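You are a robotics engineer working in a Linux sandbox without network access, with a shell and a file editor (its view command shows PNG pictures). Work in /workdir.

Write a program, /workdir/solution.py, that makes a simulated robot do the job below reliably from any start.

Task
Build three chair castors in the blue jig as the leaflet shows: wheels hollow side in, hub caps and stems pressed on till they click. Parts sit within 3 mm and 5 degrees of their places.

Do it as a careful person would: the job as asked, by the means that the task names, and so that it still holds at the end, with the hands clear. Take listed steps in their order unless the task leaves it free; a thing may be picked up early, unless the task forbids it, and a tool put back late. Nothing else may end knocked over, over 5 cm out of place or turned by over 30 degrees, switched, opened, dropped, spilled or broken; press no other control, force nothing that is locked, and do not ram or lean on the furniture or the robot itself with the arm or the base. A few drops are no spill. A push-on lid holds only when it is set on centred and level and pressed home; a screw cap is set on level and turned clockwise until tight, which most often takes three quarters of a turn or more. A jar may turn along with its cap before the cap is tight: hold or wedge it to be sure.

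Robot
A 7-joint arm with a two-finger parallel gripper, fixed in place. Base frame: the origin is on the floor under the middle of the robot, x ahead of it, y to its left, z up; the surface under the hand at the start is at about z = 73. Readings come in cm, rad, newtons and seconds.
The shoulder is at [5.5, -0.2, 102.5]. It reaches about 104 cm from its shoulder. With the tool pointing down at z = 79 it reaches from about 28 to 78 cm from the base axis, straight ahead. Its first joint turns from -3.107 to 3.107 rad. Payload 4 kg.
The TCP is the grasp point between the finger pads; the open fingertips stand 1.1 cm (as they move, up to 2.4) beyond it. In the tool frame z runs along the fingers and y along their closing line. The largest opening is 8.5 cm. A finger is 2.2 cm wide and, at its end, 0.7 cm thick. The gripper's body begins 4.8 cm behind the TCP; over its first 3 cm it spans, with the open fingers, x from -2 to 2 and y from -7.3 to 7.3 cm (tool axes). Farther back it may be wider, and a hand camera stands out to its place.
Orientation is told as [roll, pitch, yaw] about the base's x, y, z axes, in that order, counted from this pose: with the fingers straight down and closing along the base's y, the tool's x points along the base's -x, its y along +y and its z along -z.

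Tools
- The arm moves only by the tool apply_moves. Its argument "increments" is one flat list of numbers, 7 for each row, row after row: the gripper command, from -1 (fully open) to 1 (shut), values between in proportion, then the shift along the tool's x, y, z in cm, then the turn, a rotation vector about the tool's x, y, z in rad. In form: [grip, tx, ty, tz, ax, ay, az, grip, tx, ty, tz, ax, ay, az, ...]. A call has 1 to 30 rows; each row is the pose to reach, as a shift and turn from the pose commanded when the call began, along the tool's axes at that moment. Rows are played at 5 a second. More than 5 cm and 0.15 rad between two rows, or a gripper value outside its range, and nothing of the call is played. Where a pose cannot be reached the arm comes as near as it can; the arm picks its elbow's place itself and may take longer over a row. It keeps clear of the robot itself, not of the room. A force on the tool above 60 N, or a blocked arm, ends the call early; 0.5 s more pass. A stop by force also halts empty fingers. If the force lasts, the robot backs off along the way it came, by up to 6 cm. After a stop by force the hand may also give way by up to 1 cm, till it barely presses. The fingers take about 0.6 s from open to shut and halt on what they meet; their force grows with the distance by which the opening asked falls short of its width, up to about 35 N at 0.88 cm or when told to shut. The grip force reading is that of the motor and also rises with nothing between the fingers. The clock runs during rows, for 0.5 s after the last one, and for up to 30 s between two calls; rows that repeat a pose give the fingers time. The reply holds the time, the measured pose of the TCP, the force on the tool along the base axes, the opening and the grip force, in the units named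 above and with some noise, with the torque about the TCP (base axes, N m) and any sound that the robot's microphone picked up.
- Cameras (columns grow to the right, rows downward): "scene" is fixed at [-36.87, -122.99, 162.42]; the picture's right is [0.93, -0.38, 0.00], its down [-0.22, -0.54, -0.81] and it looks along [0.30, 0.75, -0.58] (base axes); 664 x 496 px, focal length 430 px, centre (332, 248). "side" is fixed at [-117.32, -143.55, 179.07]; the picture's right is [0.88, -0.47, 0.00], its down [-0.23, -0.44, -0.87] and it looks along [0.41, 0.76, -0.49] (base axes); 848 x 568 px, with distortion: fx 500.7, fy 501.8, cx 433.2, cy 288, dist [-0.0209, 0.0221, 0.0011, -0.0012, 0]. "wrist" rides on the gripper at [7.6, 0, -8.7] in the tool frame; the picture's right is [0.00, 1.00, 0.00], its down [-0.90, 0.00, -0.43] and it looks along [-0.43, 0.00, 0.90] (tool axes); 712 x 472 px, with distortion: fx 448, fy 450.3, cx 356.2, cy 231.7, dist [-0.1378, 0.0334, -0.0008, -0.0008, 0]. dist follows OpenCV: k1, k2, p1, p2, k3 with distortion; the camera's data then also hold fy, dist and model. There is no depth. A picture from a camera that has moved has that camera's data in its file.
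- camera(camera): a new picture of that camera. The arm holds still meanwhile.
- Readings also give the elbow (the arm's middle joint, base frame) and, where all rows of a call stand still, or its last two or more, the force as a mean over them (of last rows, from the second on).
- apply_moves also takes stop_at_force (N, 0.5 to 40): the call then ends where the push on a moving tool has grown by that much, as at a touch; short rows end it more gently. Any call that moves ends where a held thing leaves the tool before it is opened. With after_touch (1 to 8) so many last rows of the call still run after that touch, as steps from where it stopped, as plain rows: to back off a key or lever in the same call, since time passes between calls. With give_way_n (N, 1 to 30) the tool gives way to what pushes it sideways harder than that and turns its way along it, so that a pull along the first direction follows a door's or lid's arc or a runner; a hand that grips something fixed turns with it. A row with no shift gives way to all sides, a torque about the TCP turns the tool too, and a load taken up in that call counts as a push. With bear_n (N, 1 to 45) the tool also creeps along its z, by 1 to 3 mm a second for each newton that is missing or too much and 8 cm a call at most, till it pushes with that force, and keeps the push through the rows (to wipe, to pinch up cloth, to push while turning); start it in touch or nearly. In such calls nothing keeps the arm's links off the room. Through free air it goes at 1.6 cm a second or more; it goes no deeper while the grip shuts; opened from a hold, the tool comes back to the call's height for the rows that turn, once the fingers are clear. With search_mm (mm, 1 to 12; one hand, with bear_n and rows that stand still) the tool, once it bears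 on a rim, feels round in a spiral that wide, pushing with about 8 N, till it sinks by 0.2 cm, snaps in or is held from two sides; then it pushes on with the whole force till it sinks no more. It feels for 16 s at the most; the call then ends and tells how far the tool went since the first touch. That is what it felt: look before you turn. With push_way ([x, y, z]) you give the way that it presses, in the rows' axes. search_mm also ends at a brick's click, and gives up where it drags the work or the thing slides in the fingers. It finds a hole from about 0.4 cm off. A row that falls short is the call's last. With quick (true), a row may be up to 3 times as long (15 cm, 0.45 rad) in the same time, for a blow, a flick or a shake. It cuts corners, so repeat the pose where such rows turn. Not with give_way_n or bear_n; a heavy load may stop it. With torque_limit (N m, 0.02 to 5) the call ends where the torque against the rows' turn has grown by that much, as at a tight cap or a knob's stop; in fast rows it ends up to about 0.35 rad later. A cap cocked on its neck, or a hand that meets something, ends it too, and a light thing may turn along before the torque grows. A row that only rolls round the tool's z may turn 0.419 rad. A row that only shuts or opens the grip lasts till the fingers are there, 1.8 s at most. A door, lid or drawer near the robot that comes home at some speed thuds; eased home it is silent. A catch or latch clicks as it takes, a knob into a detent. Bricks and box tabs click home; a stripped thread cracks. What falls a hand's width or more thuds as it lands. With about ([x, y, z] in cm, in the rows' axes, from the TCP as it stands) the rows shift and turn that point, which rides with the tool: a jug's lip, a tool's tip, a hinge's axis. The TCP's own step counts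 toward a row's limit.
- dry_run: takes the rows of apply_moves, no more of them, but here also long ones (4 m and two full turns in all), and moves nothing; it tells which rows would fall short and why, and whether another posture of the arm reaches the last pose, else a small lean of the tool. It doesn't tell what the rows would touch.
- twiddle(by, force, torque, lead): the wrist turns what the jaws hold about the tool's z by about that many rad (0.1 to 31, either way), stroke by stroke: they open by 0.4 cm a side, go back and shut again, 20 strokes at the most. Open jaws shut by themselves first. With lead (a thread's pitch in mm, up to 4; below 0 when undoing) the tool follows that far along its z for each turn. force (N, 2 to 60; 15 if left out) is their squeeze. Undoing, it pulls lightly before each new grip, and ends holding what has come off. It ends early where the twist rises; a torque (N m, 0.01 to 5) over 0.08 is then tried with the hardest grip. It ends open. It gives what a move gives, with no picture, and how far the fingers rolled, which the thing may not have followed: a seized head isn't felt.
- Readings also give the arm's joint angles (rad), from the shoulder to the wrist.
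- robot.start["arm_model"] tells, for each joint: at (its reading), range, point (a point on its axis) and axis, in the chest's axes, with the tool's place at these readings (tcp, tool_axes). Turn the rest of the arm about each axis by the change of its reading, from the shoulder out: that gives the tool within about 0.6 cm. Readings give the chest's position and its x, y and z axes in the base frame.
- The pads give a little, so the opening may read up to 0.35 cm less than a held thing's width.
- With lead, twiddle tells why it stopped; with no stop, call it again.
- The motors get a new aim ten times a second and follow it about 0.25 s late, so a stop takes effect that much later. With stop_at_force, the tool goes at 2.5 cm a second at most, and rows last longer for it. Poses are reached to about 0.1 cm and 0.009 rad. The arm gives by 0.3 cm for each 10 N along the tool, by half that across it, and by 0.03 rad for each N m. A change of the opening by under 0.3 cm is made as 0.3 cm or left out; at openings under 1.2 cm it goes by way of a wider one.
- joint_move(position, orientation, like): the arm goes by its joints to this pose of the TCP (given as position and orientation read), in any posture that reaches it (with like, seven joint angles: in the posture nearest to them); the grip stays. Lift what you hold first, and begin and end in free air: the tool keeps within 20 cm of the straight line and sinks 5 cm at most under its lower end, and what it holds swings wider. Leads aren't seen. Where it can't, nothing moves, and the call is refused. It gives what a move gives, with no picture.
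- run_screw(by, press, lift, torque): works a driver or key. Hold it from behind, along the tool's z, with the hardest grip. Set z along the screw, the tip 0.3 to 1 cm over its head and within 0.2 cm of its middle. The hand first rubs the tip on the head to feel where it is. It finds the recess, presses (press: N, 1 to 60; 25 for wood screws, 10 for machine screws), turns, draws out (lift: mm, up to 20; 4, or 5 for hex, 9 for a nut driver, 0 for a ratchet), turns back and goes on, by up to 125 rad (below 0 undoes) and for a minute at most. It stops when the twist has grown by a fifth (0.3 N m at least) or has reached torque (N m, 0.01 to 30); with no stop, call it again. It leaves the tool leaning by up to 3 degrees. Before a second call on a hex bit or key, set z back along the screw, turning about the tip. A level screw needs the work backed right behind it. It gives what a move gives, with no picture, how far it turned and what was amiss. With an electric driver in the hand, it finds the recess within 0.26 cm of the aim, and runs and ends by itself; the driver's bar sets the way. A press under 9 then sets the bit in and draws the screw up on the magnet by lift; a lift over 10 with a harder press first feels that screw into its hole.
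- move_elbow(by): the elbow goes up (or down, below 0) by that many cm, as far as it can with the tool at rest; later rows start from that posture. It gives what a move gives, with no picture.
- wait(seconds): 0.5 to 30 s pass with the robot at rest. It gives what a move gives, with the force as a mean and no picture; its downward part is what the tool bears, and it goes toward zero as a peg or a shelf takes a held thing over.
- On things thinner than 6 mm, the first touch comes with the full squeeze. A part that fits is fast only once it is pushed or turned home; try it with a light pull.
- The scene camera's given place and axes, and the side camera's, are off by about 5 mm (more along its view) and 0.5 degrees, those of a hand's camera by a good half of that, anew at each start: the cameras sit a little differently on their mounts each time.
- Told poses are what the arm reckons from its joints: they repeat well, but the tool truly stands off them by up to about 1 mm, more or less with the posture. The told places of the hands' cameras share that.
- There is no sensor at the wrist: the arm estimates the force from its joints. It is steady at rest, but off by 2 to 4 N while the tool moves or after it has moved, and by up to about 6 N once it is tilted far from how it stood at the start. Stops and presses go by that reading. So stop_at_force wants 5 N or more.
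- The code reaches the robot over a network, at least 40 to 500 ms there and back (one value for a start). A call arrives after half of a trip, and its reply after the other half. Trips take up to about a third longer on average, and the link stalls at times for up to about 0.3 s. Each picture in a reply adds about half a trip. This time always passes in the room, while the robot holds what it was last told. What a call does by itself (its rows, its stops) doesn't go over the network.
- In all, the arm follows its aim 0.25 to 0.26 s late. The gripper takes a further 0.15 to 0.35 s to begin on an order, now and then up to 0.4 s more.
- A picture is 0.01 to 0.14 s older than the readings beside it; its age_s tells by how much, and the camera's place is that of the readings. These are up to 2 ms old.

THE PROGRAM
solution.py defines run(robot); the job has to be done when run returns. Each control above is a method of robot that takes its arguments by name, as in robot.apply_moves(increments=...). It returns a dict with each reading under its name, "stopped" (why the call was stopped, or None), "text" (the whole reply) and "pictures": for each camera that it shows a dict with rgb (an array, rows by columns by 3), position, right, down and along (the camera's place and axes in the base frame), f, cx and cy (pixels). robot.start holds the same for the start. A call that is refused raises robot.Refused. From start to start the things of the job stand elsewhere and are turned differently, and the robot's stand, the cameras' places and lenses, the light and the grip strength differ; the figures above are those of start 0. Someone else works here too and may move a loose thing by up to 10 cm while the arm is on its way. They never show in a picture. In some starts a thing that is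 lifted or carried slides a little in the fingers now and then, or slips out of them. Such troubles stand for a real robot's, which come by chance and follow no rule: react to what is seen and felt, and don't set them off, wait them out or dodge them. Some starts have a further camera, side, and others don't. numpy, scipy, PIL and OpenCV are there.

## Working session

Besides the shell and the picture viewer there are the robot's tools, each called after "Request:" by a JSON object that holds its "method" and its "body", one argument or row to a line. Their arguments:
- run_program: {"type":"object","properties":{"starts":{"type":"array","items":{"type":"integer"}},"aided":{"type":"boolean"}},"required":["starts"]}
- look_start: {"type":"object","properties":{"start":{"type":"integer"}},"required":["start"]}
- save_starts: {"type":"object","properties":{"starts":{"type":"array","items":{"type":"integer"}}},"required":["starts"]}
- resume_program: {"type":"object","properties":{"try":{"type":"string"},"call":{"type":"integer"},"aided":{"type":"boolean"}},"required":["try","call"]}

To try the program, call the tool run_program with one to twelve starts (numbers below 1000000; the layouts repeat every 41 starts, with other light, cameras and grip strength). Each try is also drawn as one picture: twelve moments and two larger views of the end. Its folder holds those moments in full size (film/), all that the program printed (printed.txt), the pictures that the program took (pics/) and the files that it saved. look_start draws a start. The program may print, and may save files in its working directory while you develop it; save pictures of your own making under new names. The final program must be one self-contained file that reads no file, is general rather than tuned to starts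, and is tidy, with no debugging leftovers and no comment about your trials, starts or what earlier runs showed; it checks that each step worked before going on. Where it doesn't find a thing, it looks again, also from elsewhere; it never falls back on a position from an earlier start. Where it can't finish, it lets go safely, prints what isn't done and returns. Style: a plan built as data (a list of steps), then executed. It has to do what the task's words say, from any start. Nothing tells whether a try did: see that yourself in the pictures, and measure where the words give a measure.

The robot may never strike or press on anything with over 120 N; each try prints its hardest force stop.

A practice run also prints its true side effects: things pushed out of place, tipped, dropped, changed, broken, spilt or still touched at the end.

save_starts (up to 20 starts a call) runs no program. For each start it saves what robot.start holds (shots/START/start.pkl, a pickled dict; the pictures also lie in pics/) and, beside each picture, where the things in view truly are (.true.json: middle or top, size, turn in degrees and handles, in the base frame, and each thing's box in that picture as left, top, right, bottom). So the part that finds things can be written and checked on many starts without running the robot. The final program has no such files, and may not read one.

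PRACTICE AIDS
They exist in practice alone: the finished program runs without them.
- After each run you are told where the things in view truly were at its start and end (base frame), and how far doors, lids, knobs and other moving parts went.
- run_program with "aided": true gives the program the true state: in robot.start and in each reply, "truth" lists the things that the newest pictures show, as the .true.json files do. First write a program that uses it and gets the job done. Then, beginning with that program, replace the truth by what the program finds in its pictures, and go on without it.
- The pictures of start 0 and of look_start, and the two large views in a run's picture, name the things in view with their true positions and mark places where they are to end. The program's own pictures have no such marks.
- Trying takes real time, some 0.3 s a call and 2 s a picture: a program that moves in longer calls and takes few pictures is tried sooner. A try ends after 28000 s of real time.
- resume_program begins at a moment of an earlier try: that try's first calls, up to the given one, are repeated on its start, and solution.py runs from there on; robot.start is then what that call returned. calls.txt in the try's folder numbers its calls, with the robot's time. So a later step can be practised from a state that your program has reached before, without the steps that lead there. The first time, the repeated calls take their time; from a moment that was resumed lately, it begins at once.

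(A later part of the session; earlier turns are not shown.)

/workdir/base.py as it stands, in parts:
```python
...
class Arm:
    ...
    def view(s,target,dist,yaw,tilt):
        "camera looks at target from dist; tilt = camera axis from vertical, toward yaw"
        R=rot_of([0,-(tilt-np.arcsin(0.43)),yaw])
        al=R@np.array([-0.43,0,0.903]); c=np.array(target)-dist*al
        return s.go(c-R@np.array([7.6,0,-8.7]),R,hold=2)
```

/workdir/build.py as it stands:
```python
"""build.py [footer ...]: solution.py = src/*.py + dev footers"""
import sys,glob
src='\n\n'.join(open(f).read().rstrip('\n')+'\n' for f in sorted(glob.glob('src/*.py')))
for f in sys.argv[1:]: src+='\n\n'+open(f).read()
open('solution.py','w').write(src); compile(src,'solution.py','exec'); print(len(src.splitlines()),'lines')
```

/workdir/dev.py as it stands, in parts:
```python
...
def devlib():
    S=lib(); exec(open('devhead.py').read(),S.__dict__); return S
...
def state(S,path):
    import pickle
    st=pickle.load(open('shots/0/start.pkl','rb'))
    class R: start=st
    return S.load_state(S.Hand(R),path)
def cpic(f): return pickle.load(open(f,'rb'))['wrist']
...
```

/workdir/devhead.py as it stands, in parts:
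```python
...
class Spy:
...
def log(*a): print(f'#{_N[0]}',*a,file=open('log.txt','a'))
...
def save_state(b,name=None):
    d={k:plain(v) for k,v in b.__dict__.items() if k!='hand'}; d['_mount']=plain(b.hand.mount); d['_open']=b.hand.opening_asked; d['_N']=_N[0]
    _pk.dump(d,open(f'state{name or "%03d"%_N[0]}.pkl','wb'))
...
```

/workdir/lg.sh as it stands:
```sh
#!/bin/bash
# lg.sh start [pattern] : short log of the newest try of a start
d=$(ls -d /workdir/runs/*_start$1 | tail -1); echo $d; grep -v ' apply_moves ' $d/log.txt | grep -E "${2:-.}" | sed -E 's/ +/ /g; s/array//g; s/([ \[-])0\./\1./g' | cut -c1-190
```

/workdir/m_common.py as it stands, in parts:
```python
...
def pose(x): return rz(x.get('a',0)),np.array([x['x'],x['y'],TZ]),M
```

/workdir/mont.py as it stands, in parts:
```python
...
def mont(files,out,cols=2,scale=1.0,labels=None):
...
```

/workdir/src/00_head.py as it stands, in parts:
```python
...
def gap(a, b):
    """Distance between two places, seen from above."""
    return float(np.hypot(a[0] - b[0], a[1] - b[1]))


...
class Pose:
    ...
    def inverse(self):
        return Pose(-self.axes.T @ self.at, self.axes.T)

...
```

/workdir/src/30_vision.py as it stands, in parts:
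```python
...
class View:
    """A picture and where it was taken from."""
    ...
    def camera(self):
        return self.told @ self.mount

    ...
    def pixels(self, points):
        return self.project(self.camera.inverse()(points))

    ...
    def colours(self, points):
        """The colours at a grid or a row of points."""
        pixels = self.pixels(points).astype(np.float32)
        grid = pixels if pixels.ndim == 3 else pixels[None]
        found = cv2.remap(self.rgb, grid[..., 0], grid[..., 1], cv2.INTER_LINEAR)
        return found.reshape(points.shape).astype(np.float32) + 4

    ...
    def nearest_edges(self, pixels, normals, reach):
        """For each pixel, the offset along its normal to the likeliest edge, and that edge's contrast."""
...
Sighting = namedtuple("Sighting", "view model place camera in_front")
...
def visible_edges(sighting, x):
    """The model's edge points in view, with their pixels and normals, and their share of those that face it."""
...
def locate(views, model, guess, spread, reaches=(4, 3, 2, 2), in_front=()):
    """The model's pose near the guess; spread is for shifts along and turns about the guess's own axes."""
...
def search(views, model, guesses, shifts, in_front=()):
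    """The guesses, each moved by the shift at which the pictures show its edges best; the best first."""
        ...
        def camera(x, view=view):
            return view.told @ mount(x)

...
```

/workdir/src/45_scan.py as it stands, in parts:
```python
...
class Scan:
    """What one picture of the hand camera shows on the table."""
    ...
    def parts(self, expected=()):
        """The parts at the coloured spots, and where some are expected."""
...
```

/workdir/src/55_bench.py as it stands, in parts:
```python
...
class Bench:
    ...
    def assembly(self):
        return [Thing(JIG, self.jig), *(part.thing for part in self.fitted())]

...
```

```bash
cd /workdir; ./lg.sh 4 | grep -vE 'cheapest|down|shut|TEXT|jig|above' | cut -c1-150
```

```text
/workdir/runs/016_start4
#123 held [ .034 -.002 .05 ] [ . -.001 -.002] .68 | [ .029 -. .058] [ .002 -.003 -.003] .70 |
#124 enter 0 False [ .055 -.008 -.628] [.2 2.1 1. ]
#125 lower [.045 .002 .742] [1.1 1. .5]
#129 block .82 [ 1.1 -.1 .3]
#136 block -.02 [2.2 .1 3.2]
#138 after [-.027 -.026 -.117] [-.008 .015 .005] .77 .51
#145 held [ .027 -.006 -.002] [.001 .001 .001] .75 | [ .034 -.008 -.01 ] [.004 .001 . ] .77 |
#146 enter 0 False [ .079 .08 -.722] [ .4 -.8 -1.7]
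#147 lower [-.041 -.12 .758] [ 1.9 -.5 -.1]
#151 block .88 [ 1.2 -.2 2.1]
#158 block .07 [ 1.8 -.3 1.1]
#160 after [-.08 -.05 .121] [-.01 .003 .004] .78 .67
#168 held [-.064 -.008 -.091] [-.001 -.005 .01 ] .82 | [-.05 -.004 -.11 ] [-.003 -.004 .009] .82 |
#169 enter 0 False [ .011 .035 -.668] [ .8 -1.3 -.8]
#170 lower [.021 .005 .792] [ 1.2 -1.1 1. ]
#174 block .8 [-.5 1.4 .6]
#181 block -.03 [-.2 .4 5.2]
#183 after [ .016 -.013 .157] [ .013 .019 -.007] .74 .94
#190 held [-.011 -.002 .027] [-. . .] .71 | [-.087 -.006 .101] [-.007 -.011 -. ] .75 |
#191 enter 0 False [ .055 -.005 -.656] [ .4 .4 -.1]
#192 lower [ .045 -.025 .014] [-.4 2.2 5.3]
#195 after [-.092 -.057 -.074] [-.009 .014 . ] .89 .98
#202 held [-.04 .002 -.018] [-. -.003 . ] .72 | [-.079 -.001 .017] [-.003 -.01 -. ] .76 |
#203 enter 0 False [ .098 .069 -.675] [ .6 .8 -.5]
#204 lower [-.002 -.071 .005] [-.2 2.4 4.3]
#207 after [-.06 -.132 -.101] [-.007 .021 . ] .9 .98
#214 held [-.02 .003 .068] [-.001 .003 . ] .68 | [-.138 .007 .168] [-.004 .005 -. ] .71 |
#215 enter 0 False [ .119 -.005 -.68 ] [.7 .4 1.1]
#216 lower [.009 .005 .03 ] [ 1.3 -.8 4.9]
#219 after [-.123 -.093 -.12 ] [-.007 .023 -. ] .86 .98
#227 held [-.005 .003 .014] [-. -. -.] .89 | [-.065 .004 .087] [-. -.011 -. ] .90 |
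#228 enter 0 False [ .008 .021 -.571] [.5 .6 2. ]
#228 lower [.008 .021 .129] [.5 .6 2. ]
#234 press 7 snap [-.022 -.189 -.091] [-.7 2. 16.8]
#238 after [-.042 -.006 -.098] [.009 .006 . ] .93 1.0
#246 held [-.003 -.001 .015] [ . -. .] .94 | [-.075 .003 .115] [-. -.008 . ] .94 |
#247 enter 0 False [ .032 -.036 -.536] [ 1.7 -.1 2.9]
#247 lower [ .032 -.036 .164] [ 1.7 -.1 2.9]
#253 press 7 snap [ .142 -.236 -.136] [ 1.2 2. 16.8]
#257 after [ .002 -.054 -.082] [ .007 .005 -. ] .95 1.0
#264 held [.009 .002 .013] [-. -.001 . ] .94 | [-.048 .006 .076] [-.001 -.013 . ] .94 |
#265 enter 0 False [ .015 .014 -.574] [ 1.5 -.1 2.8]
#265 lower [.015 .014 .126] [ 1.5 -.1 2.8]
#270 press 6 snap [ .085 -.076 -.034] [-.2 1.7 16. ]
#274 after [-.045 -.056 -.04 ] [ .001 .005 -. ] .85 1.0
#281 held [-.035 .013 -.009] [-. .001 . ] .81 | [-.033 .014 .019] [-. .013 . ] .83 |
#282 enter 0 False [ .498 -.482 -.06 ] [ .9 .7 -1.6]
#283 lower [-.115 .09 .04 ] [ .3 1.3 -1.5]
#285 press 3 snap [ .055 -.1 .07 ] [-2.9 3.8 .2]
#289 after [ .007 -.009 -.101] [ . -.027 .006] .92 .34
#296 held [.016 .012 .009] [-. -. .] .69 | [-.015 .014 .107] [-. .016 -. ] .79 |
#297 enter 0 False [ .496 -.474 .009] [ 1.2 .1 -1. ]
#298 lower [-.057 .038 .059] [-.6 1.4 -1.8]
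#300 press 3 snap [ .063 -.102 .049] [-3.3 4.3 -.2]
#304 after [ .008 .006 -.007] [-. -.019 -.011] .82 .35
#311 held [.022 .009 .014] [-. -.001 -. ] .77 | [-.043 .013 .13 ] [-. .003 -. ] .85 |
#312 enter 0 True [ .126 -.194 .035] [-.9 2. -.6]
#314 held [-.005 -. .008] [ . -.001 -. ] .79 | [-.079 .004 .132] [-. .001 . ] .84 |
#315 enter 1 False [ .431 -.43 -.002] [ .7 2.4 -.6]
#316 lower [-.062 .032 .028] [ .2 1.5 -.4]
#318 press 3 snap [ .038 -.128 .058] [-3.1 4.7 2.3]
#322 after [-.002 .032 -.004] [-. -.026 -.002] .87 .35
```

View /workdir/runs/016_start4/film.png

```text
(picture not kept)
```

```bash
cd /workdir; cat > e5.py <<'E'
_carry=carry_out
def carry_out(b,step):
    save_state(b); _carry(b,step)
_regain=regain
def regain(b):
    save_state(b); _regain(b)
_run=run
def run(robot):
    t=_time.process_time(); _run(Spy(robot)); print('cpu',round(_time.process_time()-t))
E
python build.py devhead.py e5.py
```

```text
1807 lines
```

Request:
{"method": "run_program", "body": {
  "starts": [1,3,5,6,8,9]
}}

```text
start 1: the program ran to its end; ended at 793 s after 399 calls; force stops 0; side effects: none; picture: runs/017_start1/film.png
truly, at the start (base frame, cm): 
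truly, at the end (base frame, cm): 
At the lower wheel of castor 3: the lower wheel is no longer between the fingers.
At the upper wheel of castor 2: the upper wheel is not where it was seen.
One upper wheel cannot be found.
cpu 59

start 3: the program ran to its end; ended at 824 s after 411 calls; force stops 0; side effects: none; picture: runs/017_start3/film.png
truly, at the start (base frame, cm): 
truly, at the end (base frame, cm): 
At the axle of castor 1: the axle slipped out.
At the body of castor 3: the body slipped out.
At the body of castor 3: the body is no longer between the fingers.
At the upper wheel of castor 3: the upper wheel is not where it was seen.
One upper wheel cannot be found.
cpu 71

start 5: the program ran to its end; ended at 545 s after 285 calls; force stops 0; side effects: none; picture: runs/017_start5/film.png
truly, at the start (base frame, cm): 
truly, at the end (base frame, cm): axle pin middle [32.9, -49.9, 76.7], turned -79.0 degrees; castor wheel middle [20.9, -61.9, 75.1], turned 40.0 degrees; castor wheel middle [33.0, -49.9, 78.0], turned -119.0 degrees; castor body middle [19.7, -61.1, 76.6], turned -135.0 degrees; axle pin middle [20.9, -61.9, 76.7], turned -125.0 degrees; castor wheel middle [33.0, -49.9, 75.1], turned 162.0 degrees; castor wheel middle [20.9, -61.9, 78.0], turned 135.0 degrees; castor body middle [25.7, -55.1, 76.6], turned -134.0 degrees; axle pin middle [26.9, -55.9, 76.7], turned -153.0 degrees; castor wheel middle [26.9, -55.9, 75.1], turned -127.0 degrees; castor wheel middle [26.9, -55.9, 78.0], turned -134.0 degrees; castor body middle [31.7, -49.1, 76.6], turned -135.0 degrees; hub cap middle [20.9, -61.9, 79.5], turned -8.0 degrees; castor stem middle [27.6, -47.2, 76.6], turned -136.0 degrees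; hub cap middle [26.9, -55.9, 79.5], turned -5.0 degrees; castor stem middle [15.6, -59.2, 76.6], turned -135.0 degrees
cpu 30

start 6: the program ran to its end; ended at 798 s after 381 calls; force stops 0; side effects: none; picture: runs/017_start6/film.png
truly, at the start (base frame, cm): 
truly, at the end (base frame, cm): axle pin middle [58.5, -12.0, 76.7], turned -139.0 degrees; castor wheel middle [58.6, -28.9, 75.1], turned -161.0 degrees; castor wheel middle [58.5, -20.5, 78.0], turned -99.0 degrees; castor body middle [57.1, -29.3, 76.6], turned -90.0 degrees; axle pin middle [58.5, -29.0, 76.7], turned 13.0 degrees; castor wheel middle [58.5, -20.5, 75.1], turned 32.0 degrees; castor wheel middle [54.7, 6.4, 73.9], turned -88.0 degrees; castor body middle [57.1, -12.3, 76.6], turned -90.0 degrees; axle pin middle [58.5, -20.5, 76.7], turned 2.0 degrees; castor wheel middle [58.5, -12.0, 75.1], turned -29.0 degrees; castor wheel middle [58.5, -28.9, 78.0], turned -90.0 degrees; castor body middle [57.1, -20.8, 76.6], turned -90.0 degrees; hub cap middle [76.4, -29.4, 73.5], turned -159.0 degrees; castor stem middle [46.7, -16.1, 74.6], turned -90.0 degrees; hub cap middle [58.5, -20.5, 79.5], turned -162.0 degrees; castor stem middle [52.9, -22.4, 76.6], turned -90.0 degrees
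At the axle of castor 2: the axle slipped out.
At the body of castor 3: the hand did not get there (stopped in row 6: the held thing left the tool; the commanded pose is now the measured one).
At the body of castor 3: the body slipped out.
At the upper wheel of castor 2: the upper wheel is not where it was seen.
One upper wheel cannot be found.
cpu 61

start 8: the program ran to its end; ended at 635 s after 315 calls; force stops 0; side effects: none; picture: runs/017_start8/film.png
truly, at the start (base frame, cm): 
truly, at the end (base frame, cm): axle pin middle [48.5, -7.0, 76.7], turned 63.0 degrees; castor wheel middle [48.5, -7.0, 75.1], turned -140.0 degrees; castor wheel middle [48.6, -15.4, 78.0], turned -83.0 degrees; castor body middle [47.1, -15.8, 76.6], turned -89.0 degrees; axle pin middle [48.6, -23.9, 76.7], turned 56.0 degrees; castor wheel middle [48.6, -24.0, 75.1], turned -129.0 degrees; castor wheel middle [48.6, -23.9, 78.0], turned -90.0 degrees; castor body middle [47.1, -7.3, 76.6], turned -90.0 degrees; axle pin middle [48.6, -15.5, 76.7], turned -102.0 degrees; castor wheel middle [48.6, -15.4, 75.1], turned -144.0 degrees; castor wheel middle [48.5, -7.0, 78.0], turned -62.0 degrees; castor body middle [47.1, -24.3, 76.6], turned -90.0 degrees; hub cap middle [48.6, -23.9, 79.5], turned 31.0 degrees; castor stem middle [43.0, -17.5, 76.6], turned -89.0 degrees; hub cap middle [48.6, -15.5, 79.5], turned 118.0 degrees; castor stem middle [42.9, -8.9, 76.6], turned -90.0 degrees
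At the body of castor 1: the body is no longer between the fingers.
cpu 48

start 9: the program ran to its end; ended at 1175 s after 530 calls; force stops 0; side effects: none; picture: runs/017_start9/film.png
truly, at the start (base frame, cm): 
truly, at the end (base frame, cm): 
At the axle of castor 2: the axle is not where it was seen.
At the lower wheel of castor 1: the lower wheel is not where it was seen.
One lower wheel cannot be found.
At the lower wheel of castor 1: the lower wheel is not where it was seen.
At the lower wheel of castor 1: the lower wheel is no longer between the fingers.
At the lower wheel of castor 1: the hand did not get there (None).
At the lower wheel of castor 1: the hand did not get there (None).
At the lower wheel of castor 1: the hand did not get there (None).
At the lower wheel of castor 1: the hand did not get there (None).
At the lower wheel of castor 1: the hand did not get there (None).
At the lower wheel of castor 2: the lower wheel is not where it was seen.
At the lower wheel of castor 2: the hand did not get there (None).
At the lower wheel of castor 2: the hand did not get there (None).
At the lower wheel of castor 2: the hand did not get there (None).
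At the lower wheel of castor 2: the hand did not get there (None).
At the lower wheel of castor 2: the lower wheel is no longer between the fingers.
At the lower wheel of castor 2: the lower wheel is not where it was seen.
One lower wheel cannot be found.
cpu 132
```

```bash
cd /workdir; cat > ms.sh <<'E'
#!/bin/bash
# ms.sh start [run]: the mishap story of a try
d=$(ls -d /workdir/runs/${2:-*}_start$1 | tail -1); echo $d; grep -v ' apply_moves ' $d/log.txt | grep -v TEXT | grep -E -B1 'MISHAP' --no-group-separator > /tmp/a; grep -E '^#[0-9]+ (examine|found|turn|aside)' $d/log.txt >> /tmp/a; sort -s -n -k1.2,1 -u -m /dev/null >/dev/null; sed 's/^#//' /tmp/a | sort -s -n -k1,1 | sed -E 's/ +/ /g; s/array//g; s/np.float64//g; s/([ \[\(-])0\./\1./g' | cut -c1-170
E
chmod +x ms.sh; for s in 1 3 6 8; do ./ms.sh $s; done
```

```text
/workdir/runs/017_start1
94 down [. . .] .0 1.0 [-.036 -.043 -.1 ]
94 MISHAP the lower wheel is no longer between the fingers
104 examine lower wheel [17.76 16.45 -.2 ] 3
104 found [17.675 16.561 .168] (([17.709, 16.561, -.338]), 2, (-.09)) [.663 .662 .662 .662 .451 .446]
201 above upper wheel of castor 2 5.5 0 []
201 MISHAP the upper wheel is not where it was seen
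210 examine upper wheel [-19.635 30.508 -.2 ] 0
216 examine upper wheel [-22.197 13.747 -.2 ] 0
237 examine upper wheel [-1.734 -4.139 -.2 ] 1
237 found [-3.462 -4.83 1.198] (([-3.267, -3.316, 1.394]), 53, (-.06)) [.305 .235 .235 .234 .234 .224]
249 examine upper wheel [-20.647 -9.327 -.2 ] 0
258 examine upper wheel [-22.451 -5.13 -.2 ] 0
274 examine upper wheel [-2.761 11.776 -.2 ] 0
300 examine upper wheel [-.494 35.358 -.2 ] 2
300 found [-2.056 37.158 3.05 ] (([-1.737, 35.785, 2.265]), 90, (.72)) [.248 .211 .2 .196 .185 .172]
306 examine upper wheel [ 7.49 35.009 -.2 ] 0
315 examine upper wheel [12.808 35.636 -.2 ] 0
322 examine upper wheel [19.907 37.78 -.2 ] 0
/workdir/runs/017_start3
28 cheapest the seat .0
29 MISHAP the axle slipped out
39 examine axle [ 6.658 -7.227 -.2 ] 3
39 found [ 6.648 -7.899 -1.248] (([ 6.633, -7.913, -.926]), 0, (.02)) [.822 .669 .524 .524 .512 .479]
153 cheapest the seat .98
154 MISHAP the body slipped out
164 examine body [16.591 1.423 -.2 ] 3
164 found [16.48 1.319 .159] (([17.663, 1.733, -.151]), 0, (-.0)) [.805 .805 .805 .805]
170 down [-.027 -.019 . ] .01 1.0 [-.037 -.046 -.035]
170 MISHAP the body is no longer between the fingers
179 examine body [11.016 9.123 -.2 ] 3
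179 found [11.041 9.227 .353] (([12.309, 9.654, -.145]), 0, (.01)) [.779 .778 .775 .582]
223 above upper wheel of castor 3 5.5 8 []
223 MISHAP the upper wheel is not where it was seen
247 examine upper wheel [-.266 -4.263 -.2 ] 1
247 found [-2.535 -4.65 1.647] (([-2.826, -3.642, 1.852]), 86, (.25)) [.264 .248 .24 .232 .203 .202]
258 examine upper wheel [-20.646 7.854 -.2 ] 0
267 examine upper wheel [-20.232 -7.046 -.2 ] 0
273 examine upper wheel [-32.615 -15.651 -.2 ] 0
294 examine upper wheel [-24.007 17.057 -.2 ] 0
316 examine upper wheel [ 5.361 39.856 -.2 ] 0
323 examine upper wheel [ 9.438 34.913 -.2 ] 0
332 examine upper wheel [18.427 39.554 -.2 ] 0
338 examine upper wheel [33.072 6.178 -.2 ] 1
338 found [33.332 6.653 -.239] None [.414 .395 .348 .343 .342 .335]
348 examine upper wheel [33.182 .633 -.2 ] 1
348 found [32.502 1.447 -.56 ] None [.426 .403 .363 .36 .344 .341]
/workdir/runs/017_start6
41 cheapest the seat .43
42 MISHAP the axle slipped out
52 examine axle [-2.338 2.047 -.2 ] 3
52 found [-2.575 1.925 -.261] (([-2.693, 1.883, .277]), 0, (1.22)) [.875 .817 .557 .398 .398 .385]
161 cheapest the seat .82
162 MISHAP the hand did not get there (stopped in row 6: the held thing left the tool; the commanded pose is now the measured one)
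163 MISHAP the body slipped out
172 examine body [20.861 4.393 -.2 ] 3
172 found [20.73 4.308 .173] (([19.774, 3.034, -.147]), 0, (-.01)) [.754 .754 .752 .59 ]
203 above upper wheel of castor 2 5.5 0 []
203 MISHAP the upper wheel is not where it was seen
213 examine upper wheel [-22.51 19.31 -.2 ] 0
222 examine upper wheel [-20.319 23.848 -.2 ] 0
237 examine upper wheel [-1.342 3.949 -.2 ] 1
237 found [-2.949 3.73 .965] (([-4.063, 2.4 , 1.833]), 102, (.19)) [.247 .228 .227 .223 .215 .201]
243 examine upper wheel [-8.183 2.136 -.2 ] 0
252 examine upper wheel [-19.757 -5.924 -.2 ] 0
259 examine upper wheel [-32.523 -1.66 -.2 ] 0
268 examine upper wheel [-32.536 -15.839 -.2 ] 0
280 examine upper wheel [-2.734 -4.193 -.2 ] 1
280 found [-3.708 -4.766 .472] None [.588 .267 .248 .244 .243 .227]
297 examine upper wheel [-2.748 11.804 -.2 ] 0
304 examine upper wheel [35.634 2.249 -.2 ] 0
/workdir/runs/017_start8
111 down [.081 .007 . ] .01 1.0 [ .05 -.064 .074]
111 MISHAP the body is no longer between the fingers
120 examine body [ -.559 -29.21 -.2 ] 3
120 found [ -.735 -29.091 .338] (([ .515, -29.027, -.115]), 0, (.03)) [.736 .735 .734 .58 ]
```

```bash
cd /workdir; cat > t_m.py <<'E'
from dev import *
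import sys,re
S=devlib()
def load(d,n):
    d='runs/'+d; sts=[s for s in sorted(glob.glob(d+'/state*.pkl')) if int(s[-7:-4])<n]; b=state(S,sts[-1])
    w=[float(re.search(r' w=([\d.]+)',x).group(1)) for x in open(d+'/log.txt') if ' apply_moves ' in x and int(x.split()[0][1:])<n][-1]
    return b,S.View(cpic(f'{d}/c{n:03d}.pkl'),b.hand.mount,w)
def pics(d,a,b_): return [n for n in range(a,b_+1) if glob.glob(f'runs/{d}/c{n:03d}.pkl')]
def masks(sc,size=430):
    im=(255*np.clip(sc.view.colours(sc.area.points)[...,::-1]/230,0,1)**.7).astype(np.uint8).copy(); im[~sc.shown]//=3
    m=np.zeros_like(im); m[sc.is_bare]=90; m[sc.is_other]=(0,0,200); m[sc.is_grey]=(255,255,255); m[sc.is_green]=(0,255,0); m[sc.is_wood]=(0,90,150)
    return [cv2.resize(x[::-1],(size,size),interpolation=cv2.INTER_AREA) for x in (im,m)]
if __name__=='__main__':
    ims=[];lab=[]
    for a in sys.argv[1:]:
        d,n=a.split(':'); n=pics(d,int(n),int(n)+9)[0]; b,v=load(d,n); sc=S.Scan(v,b.table,b.table_colour,b.assembly())
        ims+=masks(sc,360); lab+=[f'{d}:{n}','']
        S.GOOD_SUPPORT=0.2; print(d,n,b.table_colour,[(p.kind.name,round(p.support,2)) for p in sc.parts([p for p in b.loose if S.gap(p.pose.at,v.tool.at)<3])])
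    mont.mont(ims,'v/a.png',4,1,labels=lab)
E
python t_m.py 017_start1:201 017_start1:203 017_start3:223 017_start3:225 017_start6:203 017_start6:205
```

```text
017_start1 201 [131. 118. 100.] [('upper wheel', 0.53), ('upper wheel', 0.64)]
017_start1 204 [131. 118. 100.] [('upper wheel', 0.69), ('upper wheel', 0.58)]
017_start3 223 [115. 109.  94.] [('upper wheel', 0.43), ('hub cap', 0.89)]
017_start3 227 [115. 109.  94.] [('upper wheel', 0.69), ('hub cap', 0.89)]
017_start6 203 [140. 127. 106.] [('upper wheel', 0.53), ('upper wheel', 0.68)]
017_start6 206 [140. 127. 106.] [('upper wheel', 0.64), ('upper wheel', 0.69)]
```

View /workdir/v/a.png

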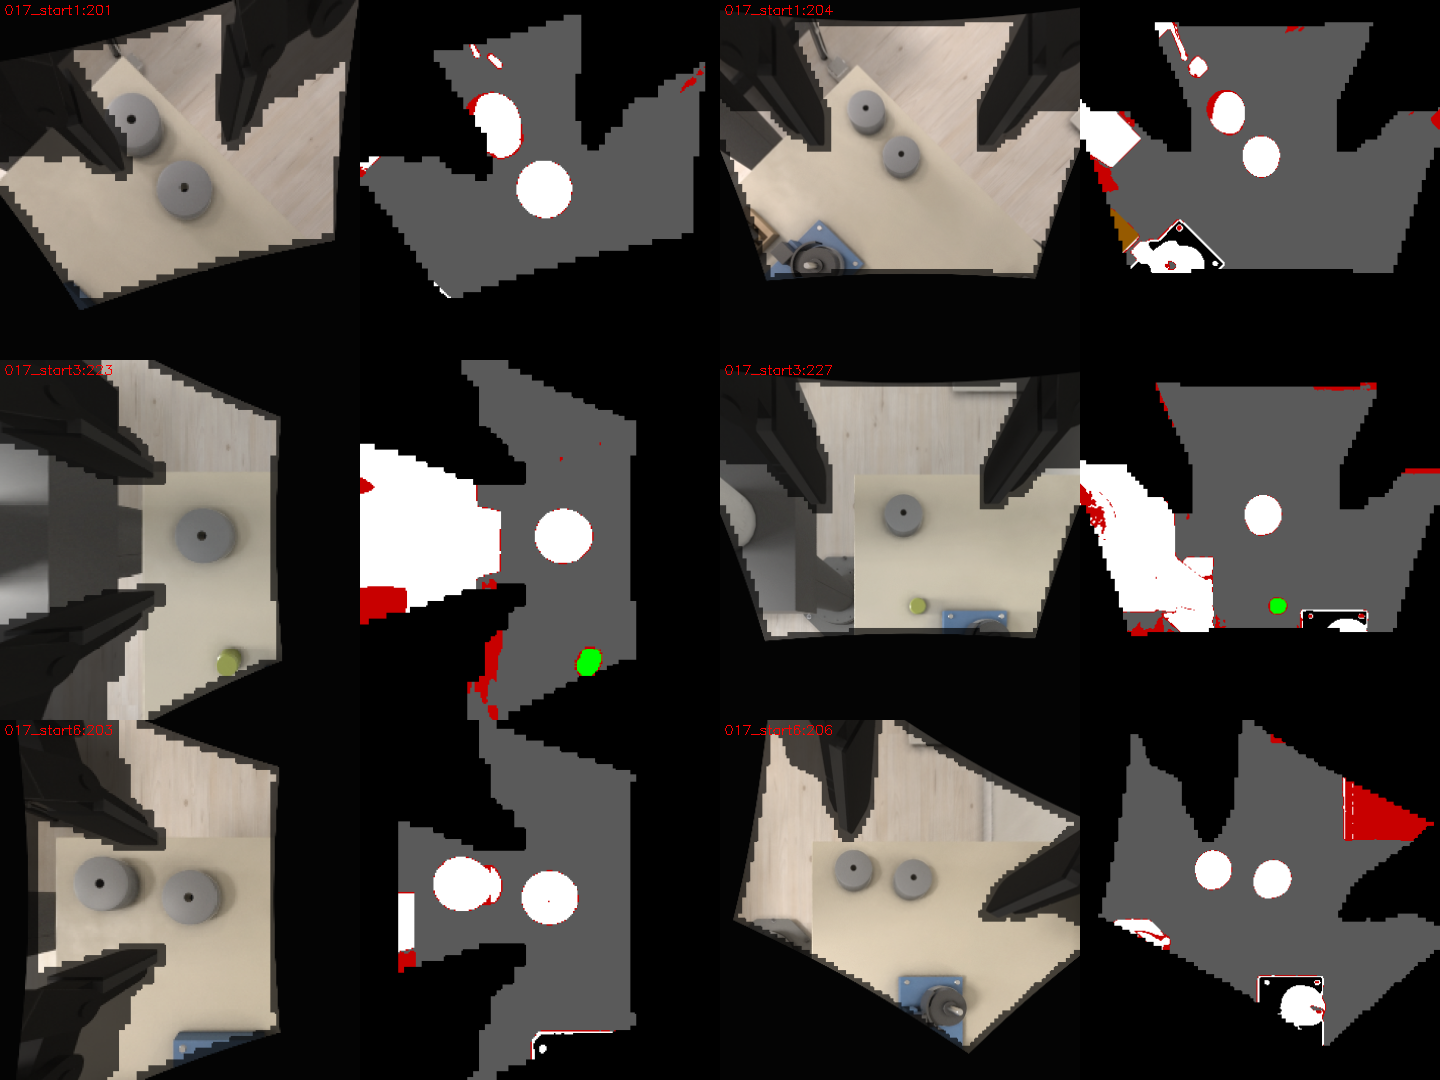

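```bash
cd /workdir; ./ms.sh 9 | head -42; grep -B3 -m1 'did not get there' runs/017_start9/log.txt | cut -c1-330; cat > t_w.py <<'E'
from t_m import *
# radial edge offsets of the wheel by ring kind
rows={}
for d in ('017_start1','017_start3','017_start5','017_start6','017_start8'):
  for l in open(f'runs/{d}/log.txt'):
    m=re.match(r'#(\d+) above (lower|upper)',l)
    if not m: continue
    b,v=load(d,int(m.group(1))); p=min((p for p in b.loose if 'wheel' in p.kind.name),key=lambda p:S.gap(p.pose.at,v.tool.at))
    f=S.locate([v],p.kind.model,p.pose,S.ON_TABLE)
    pts,px,nn,_=S.visible_edges(S.Sighting(v,p.kind.model,lambda x:f.pose,lambda x:v.camera,v.fingers),None)
    off,con=v.nearest_edges(px,nn,3); out=np.sign(((px-v.pixels(f.pose((0,0,.9))))*nn).sum(1))
    eye=f.pose.inverse()(v.camera.at); near=(pts[:,:2]@eye[:2]>0)
    for q,o,c,n_ in zip(pts,off*out,con,near): rows.setdefault((m.group(2),round(np.hypot(*q[:2]),2),round(q[2],2) if q[2]<.13 or q[2]>1.6 else 'flank',bool(n_)),[]).append((o,c))
for k in sorted(rows,key=str):
    a=np.array(rows[k]); print(k,len(a),np.percentile(a[:,0],[25,50,75]).round(1),np.percentile(a[:,1],[25,50,75]).round(0))
E
python t_w.py | sed 's/np.float64//g'
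```

```text
/workdir/runs/017_start9
92 above axle of castor 2 .8 0 []
92 MISHAP the axle is not where it was seen
102 examine axle [ .096 -14.881 -.2 ] 3
102 found [ -.624 -14.759 -1.122] (([ -.582, -14.705, -.925]), 0, (.02)) [.713 .509 .504 .407 .403 .402]
132 above lower wheel of castor 1 5.5 0 []
132 MISHAP the lower wheel is not where it was seen
146 examine lower wheel [ 4.141 36.407 -.2 ] 0
153 examine lower wheel [ 8.769 35.779 -.2 ] 0
171 examine lower wheel [-20.589 -10.06 -.2 ] 0
181 examine lower wheel [-27.116 -3.45 -.2 ] 0
194 examine lower wheel [-32.595 35.724 -.2 ] 0
205 examine lower wheel [-23.387 14.737 -.2 ] 0
214 examine lower wheel [-21.13 -4.987 -.2 ] 0
226 examine lower wheel [ 18.941 -38.577 -.2 ] 1
226 found [ 19.127 -38.975 .18 ] (([ 19.462, -38.664, 1.317]), 91, (-.25)) [.179 .165 .162 .154 .15 .149]
237 examine lower wheel [29.16 3.303 -.2 ] 0
250 examine lower wheel [12.415 35.534 -.2 ] 0
253 above lower wheel of castor 1 5.5 0 []
253 MISHAP the lower wheel is not where it was seen
262 examine lower wheel [30.076 16.113 -.2 ] 0
269 examine lower wheel [ 1.266 35.208 -.2 ] 0
279 examine lower wheel [-13.551 27.721 -.325] 2
279 found [-13.065 27.577 -.363] (([-13.468, 27.763, -.409]), 179, (-.13)) [.518 .518 .517 .517 .517 .515]
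279 turn 5.5 45
282 down [-.196 .042 .002] .27 1.0 [-.13 .044 .021]
282 MISHAP the lower wheel is no longer between the fingers
293 examine lower wheel [-6.697 42.321 -.2 ] 2
293 found [-6.479 40.721 2.244] (([-4.895, 40.711, 2.875]), 48, (1.51)) [.217 .217 .212 .195 .185 .179]
300 examine lower wheel [-1.254 43.558 -.2 ] 1
300 found [-.947 47.278 .153] None [.158 .156 .154 .154 .152 .151]
310 examine lower wheel [-32.124 31.778 -.2 ] 1
310 found [-30.109 33.064 1.153] (([-30.165, 34.804, 1.457]), 83, (-.17)) [.292 .24 .236 .228 .203 .191]
317 examine lower wheel [ 6.564 16.775 -.16 ] 3
317 found [ 5.375 16.131 .135] None [.373 .373 .372 .37 .365 .359]
323 examine lower wheel [11.878 2.155 -.16 ] 3
323 found [10.513 1.859 .241] (([11.507, 2.113, -.322]), 177, (-.11)) [.363 .358 .353 .353 .331 .327]
329 examine lower wheel [ 5.86 -23.958 -.16 ] 3
329 found [ 4.841 -24.651 .301] None [.395 .395 .394 .387 .385 .383]
348 examine lower wheel [-32.56 35.788 -.2 ] 0
348 examine lower wheel [-32.56 35.788 -.2 ] 0
350 MISHAP the hand did not get there (None)
#349 apply_moves t=758.7 {} p=[28.69, -16.51, 90.14] o=[-0.005, -0.002, 2.969] f=[0.4, 2.1, -0.8] w=8.53 g=0.0  
#350 apply_moves t=760.8 {} p=[28.75, -25.4, 90.21] o=[0.005, 0.007, 2.534] f=[1.3, 1.9, -1.6] w=8.53 g=0.1  {'out of reach, approached as far as the arm can': 'row 7 (row 7: joint 1 at its end (1 is at the shoulder); short by 1.1 cm and 0.052 rad)'}
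   TEXT out of reach, approached as far as the arm can: row 7 (row 7: joint 1 at its end (1 is at the shoulder); short by 1.1 cm and 0.052 rad)
#350 MISHAP the hand did not get there (None)
('lower', (2.24), (1.75), False) 1027 [-0.5 -0.4 -0.3] [68. 78. 87.]
('lower', (2.24), (1.75), True) 1019 [-0.4 -0.2 -0.1] [45. 53. 59.]
('lower', (2.66), (1.75), False) 1218 [-0.3 -0.1  0.3] [11. 14. 18.]
('lower', (2.66), (1.75), True) 1224 [-0.4 -0.2 -0. ] [ 7. 13. 21.]
('lower', (2.75), 'flank', True) 440 [-0.2  0.1  0.4] [ 9. 13. 17.]
('lower', (2.75), (0.12), True) 976 [-1.1 -0.6 -0.1] [ 7. 11. 16.]
('lower', (2.75), (1.63), False) 1244 [-0.9 -0.6 -0.3] [11. 14. 18.]
('lower', (2.75), (1.63), True) 286 [-0.5 -0.2  0. ] [ 9. 12. 18.]
('upper', (0.43), (1.75), False) 216 [0.9 1.2 1.4] [45. 51. 57.]
('upper', (0.43), (1.75), True) 216 [-0.8 -0.1  0.5] [47. 70. 91.]
('upper', (2.66), (1.75), False) 1000 [-0.3  0.   0.2] [ 6.  9. 13.]
('upper', (2.66), (1.75), True) 998 [0.1 0.4 1.1] [ 8. 11. 14.]
('upper', (2.75), 'flank', True) 360 [-0.8 -0.3  0. ] [ 8. 11. 14.]
('upper', (2.75), (0.12), True) 794 [-1.  -0.6 -0.2] [ 9. 12. 16.]
('upper', (2.75), (1.63), False) 1033 [-1.1 -0.8 -0.4] [ 6.  9. 13.]
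('upper', (2.75), (1.63), True) 243 [-1.3 -0.8 -0.4] [ 7. 11. 16.]
```

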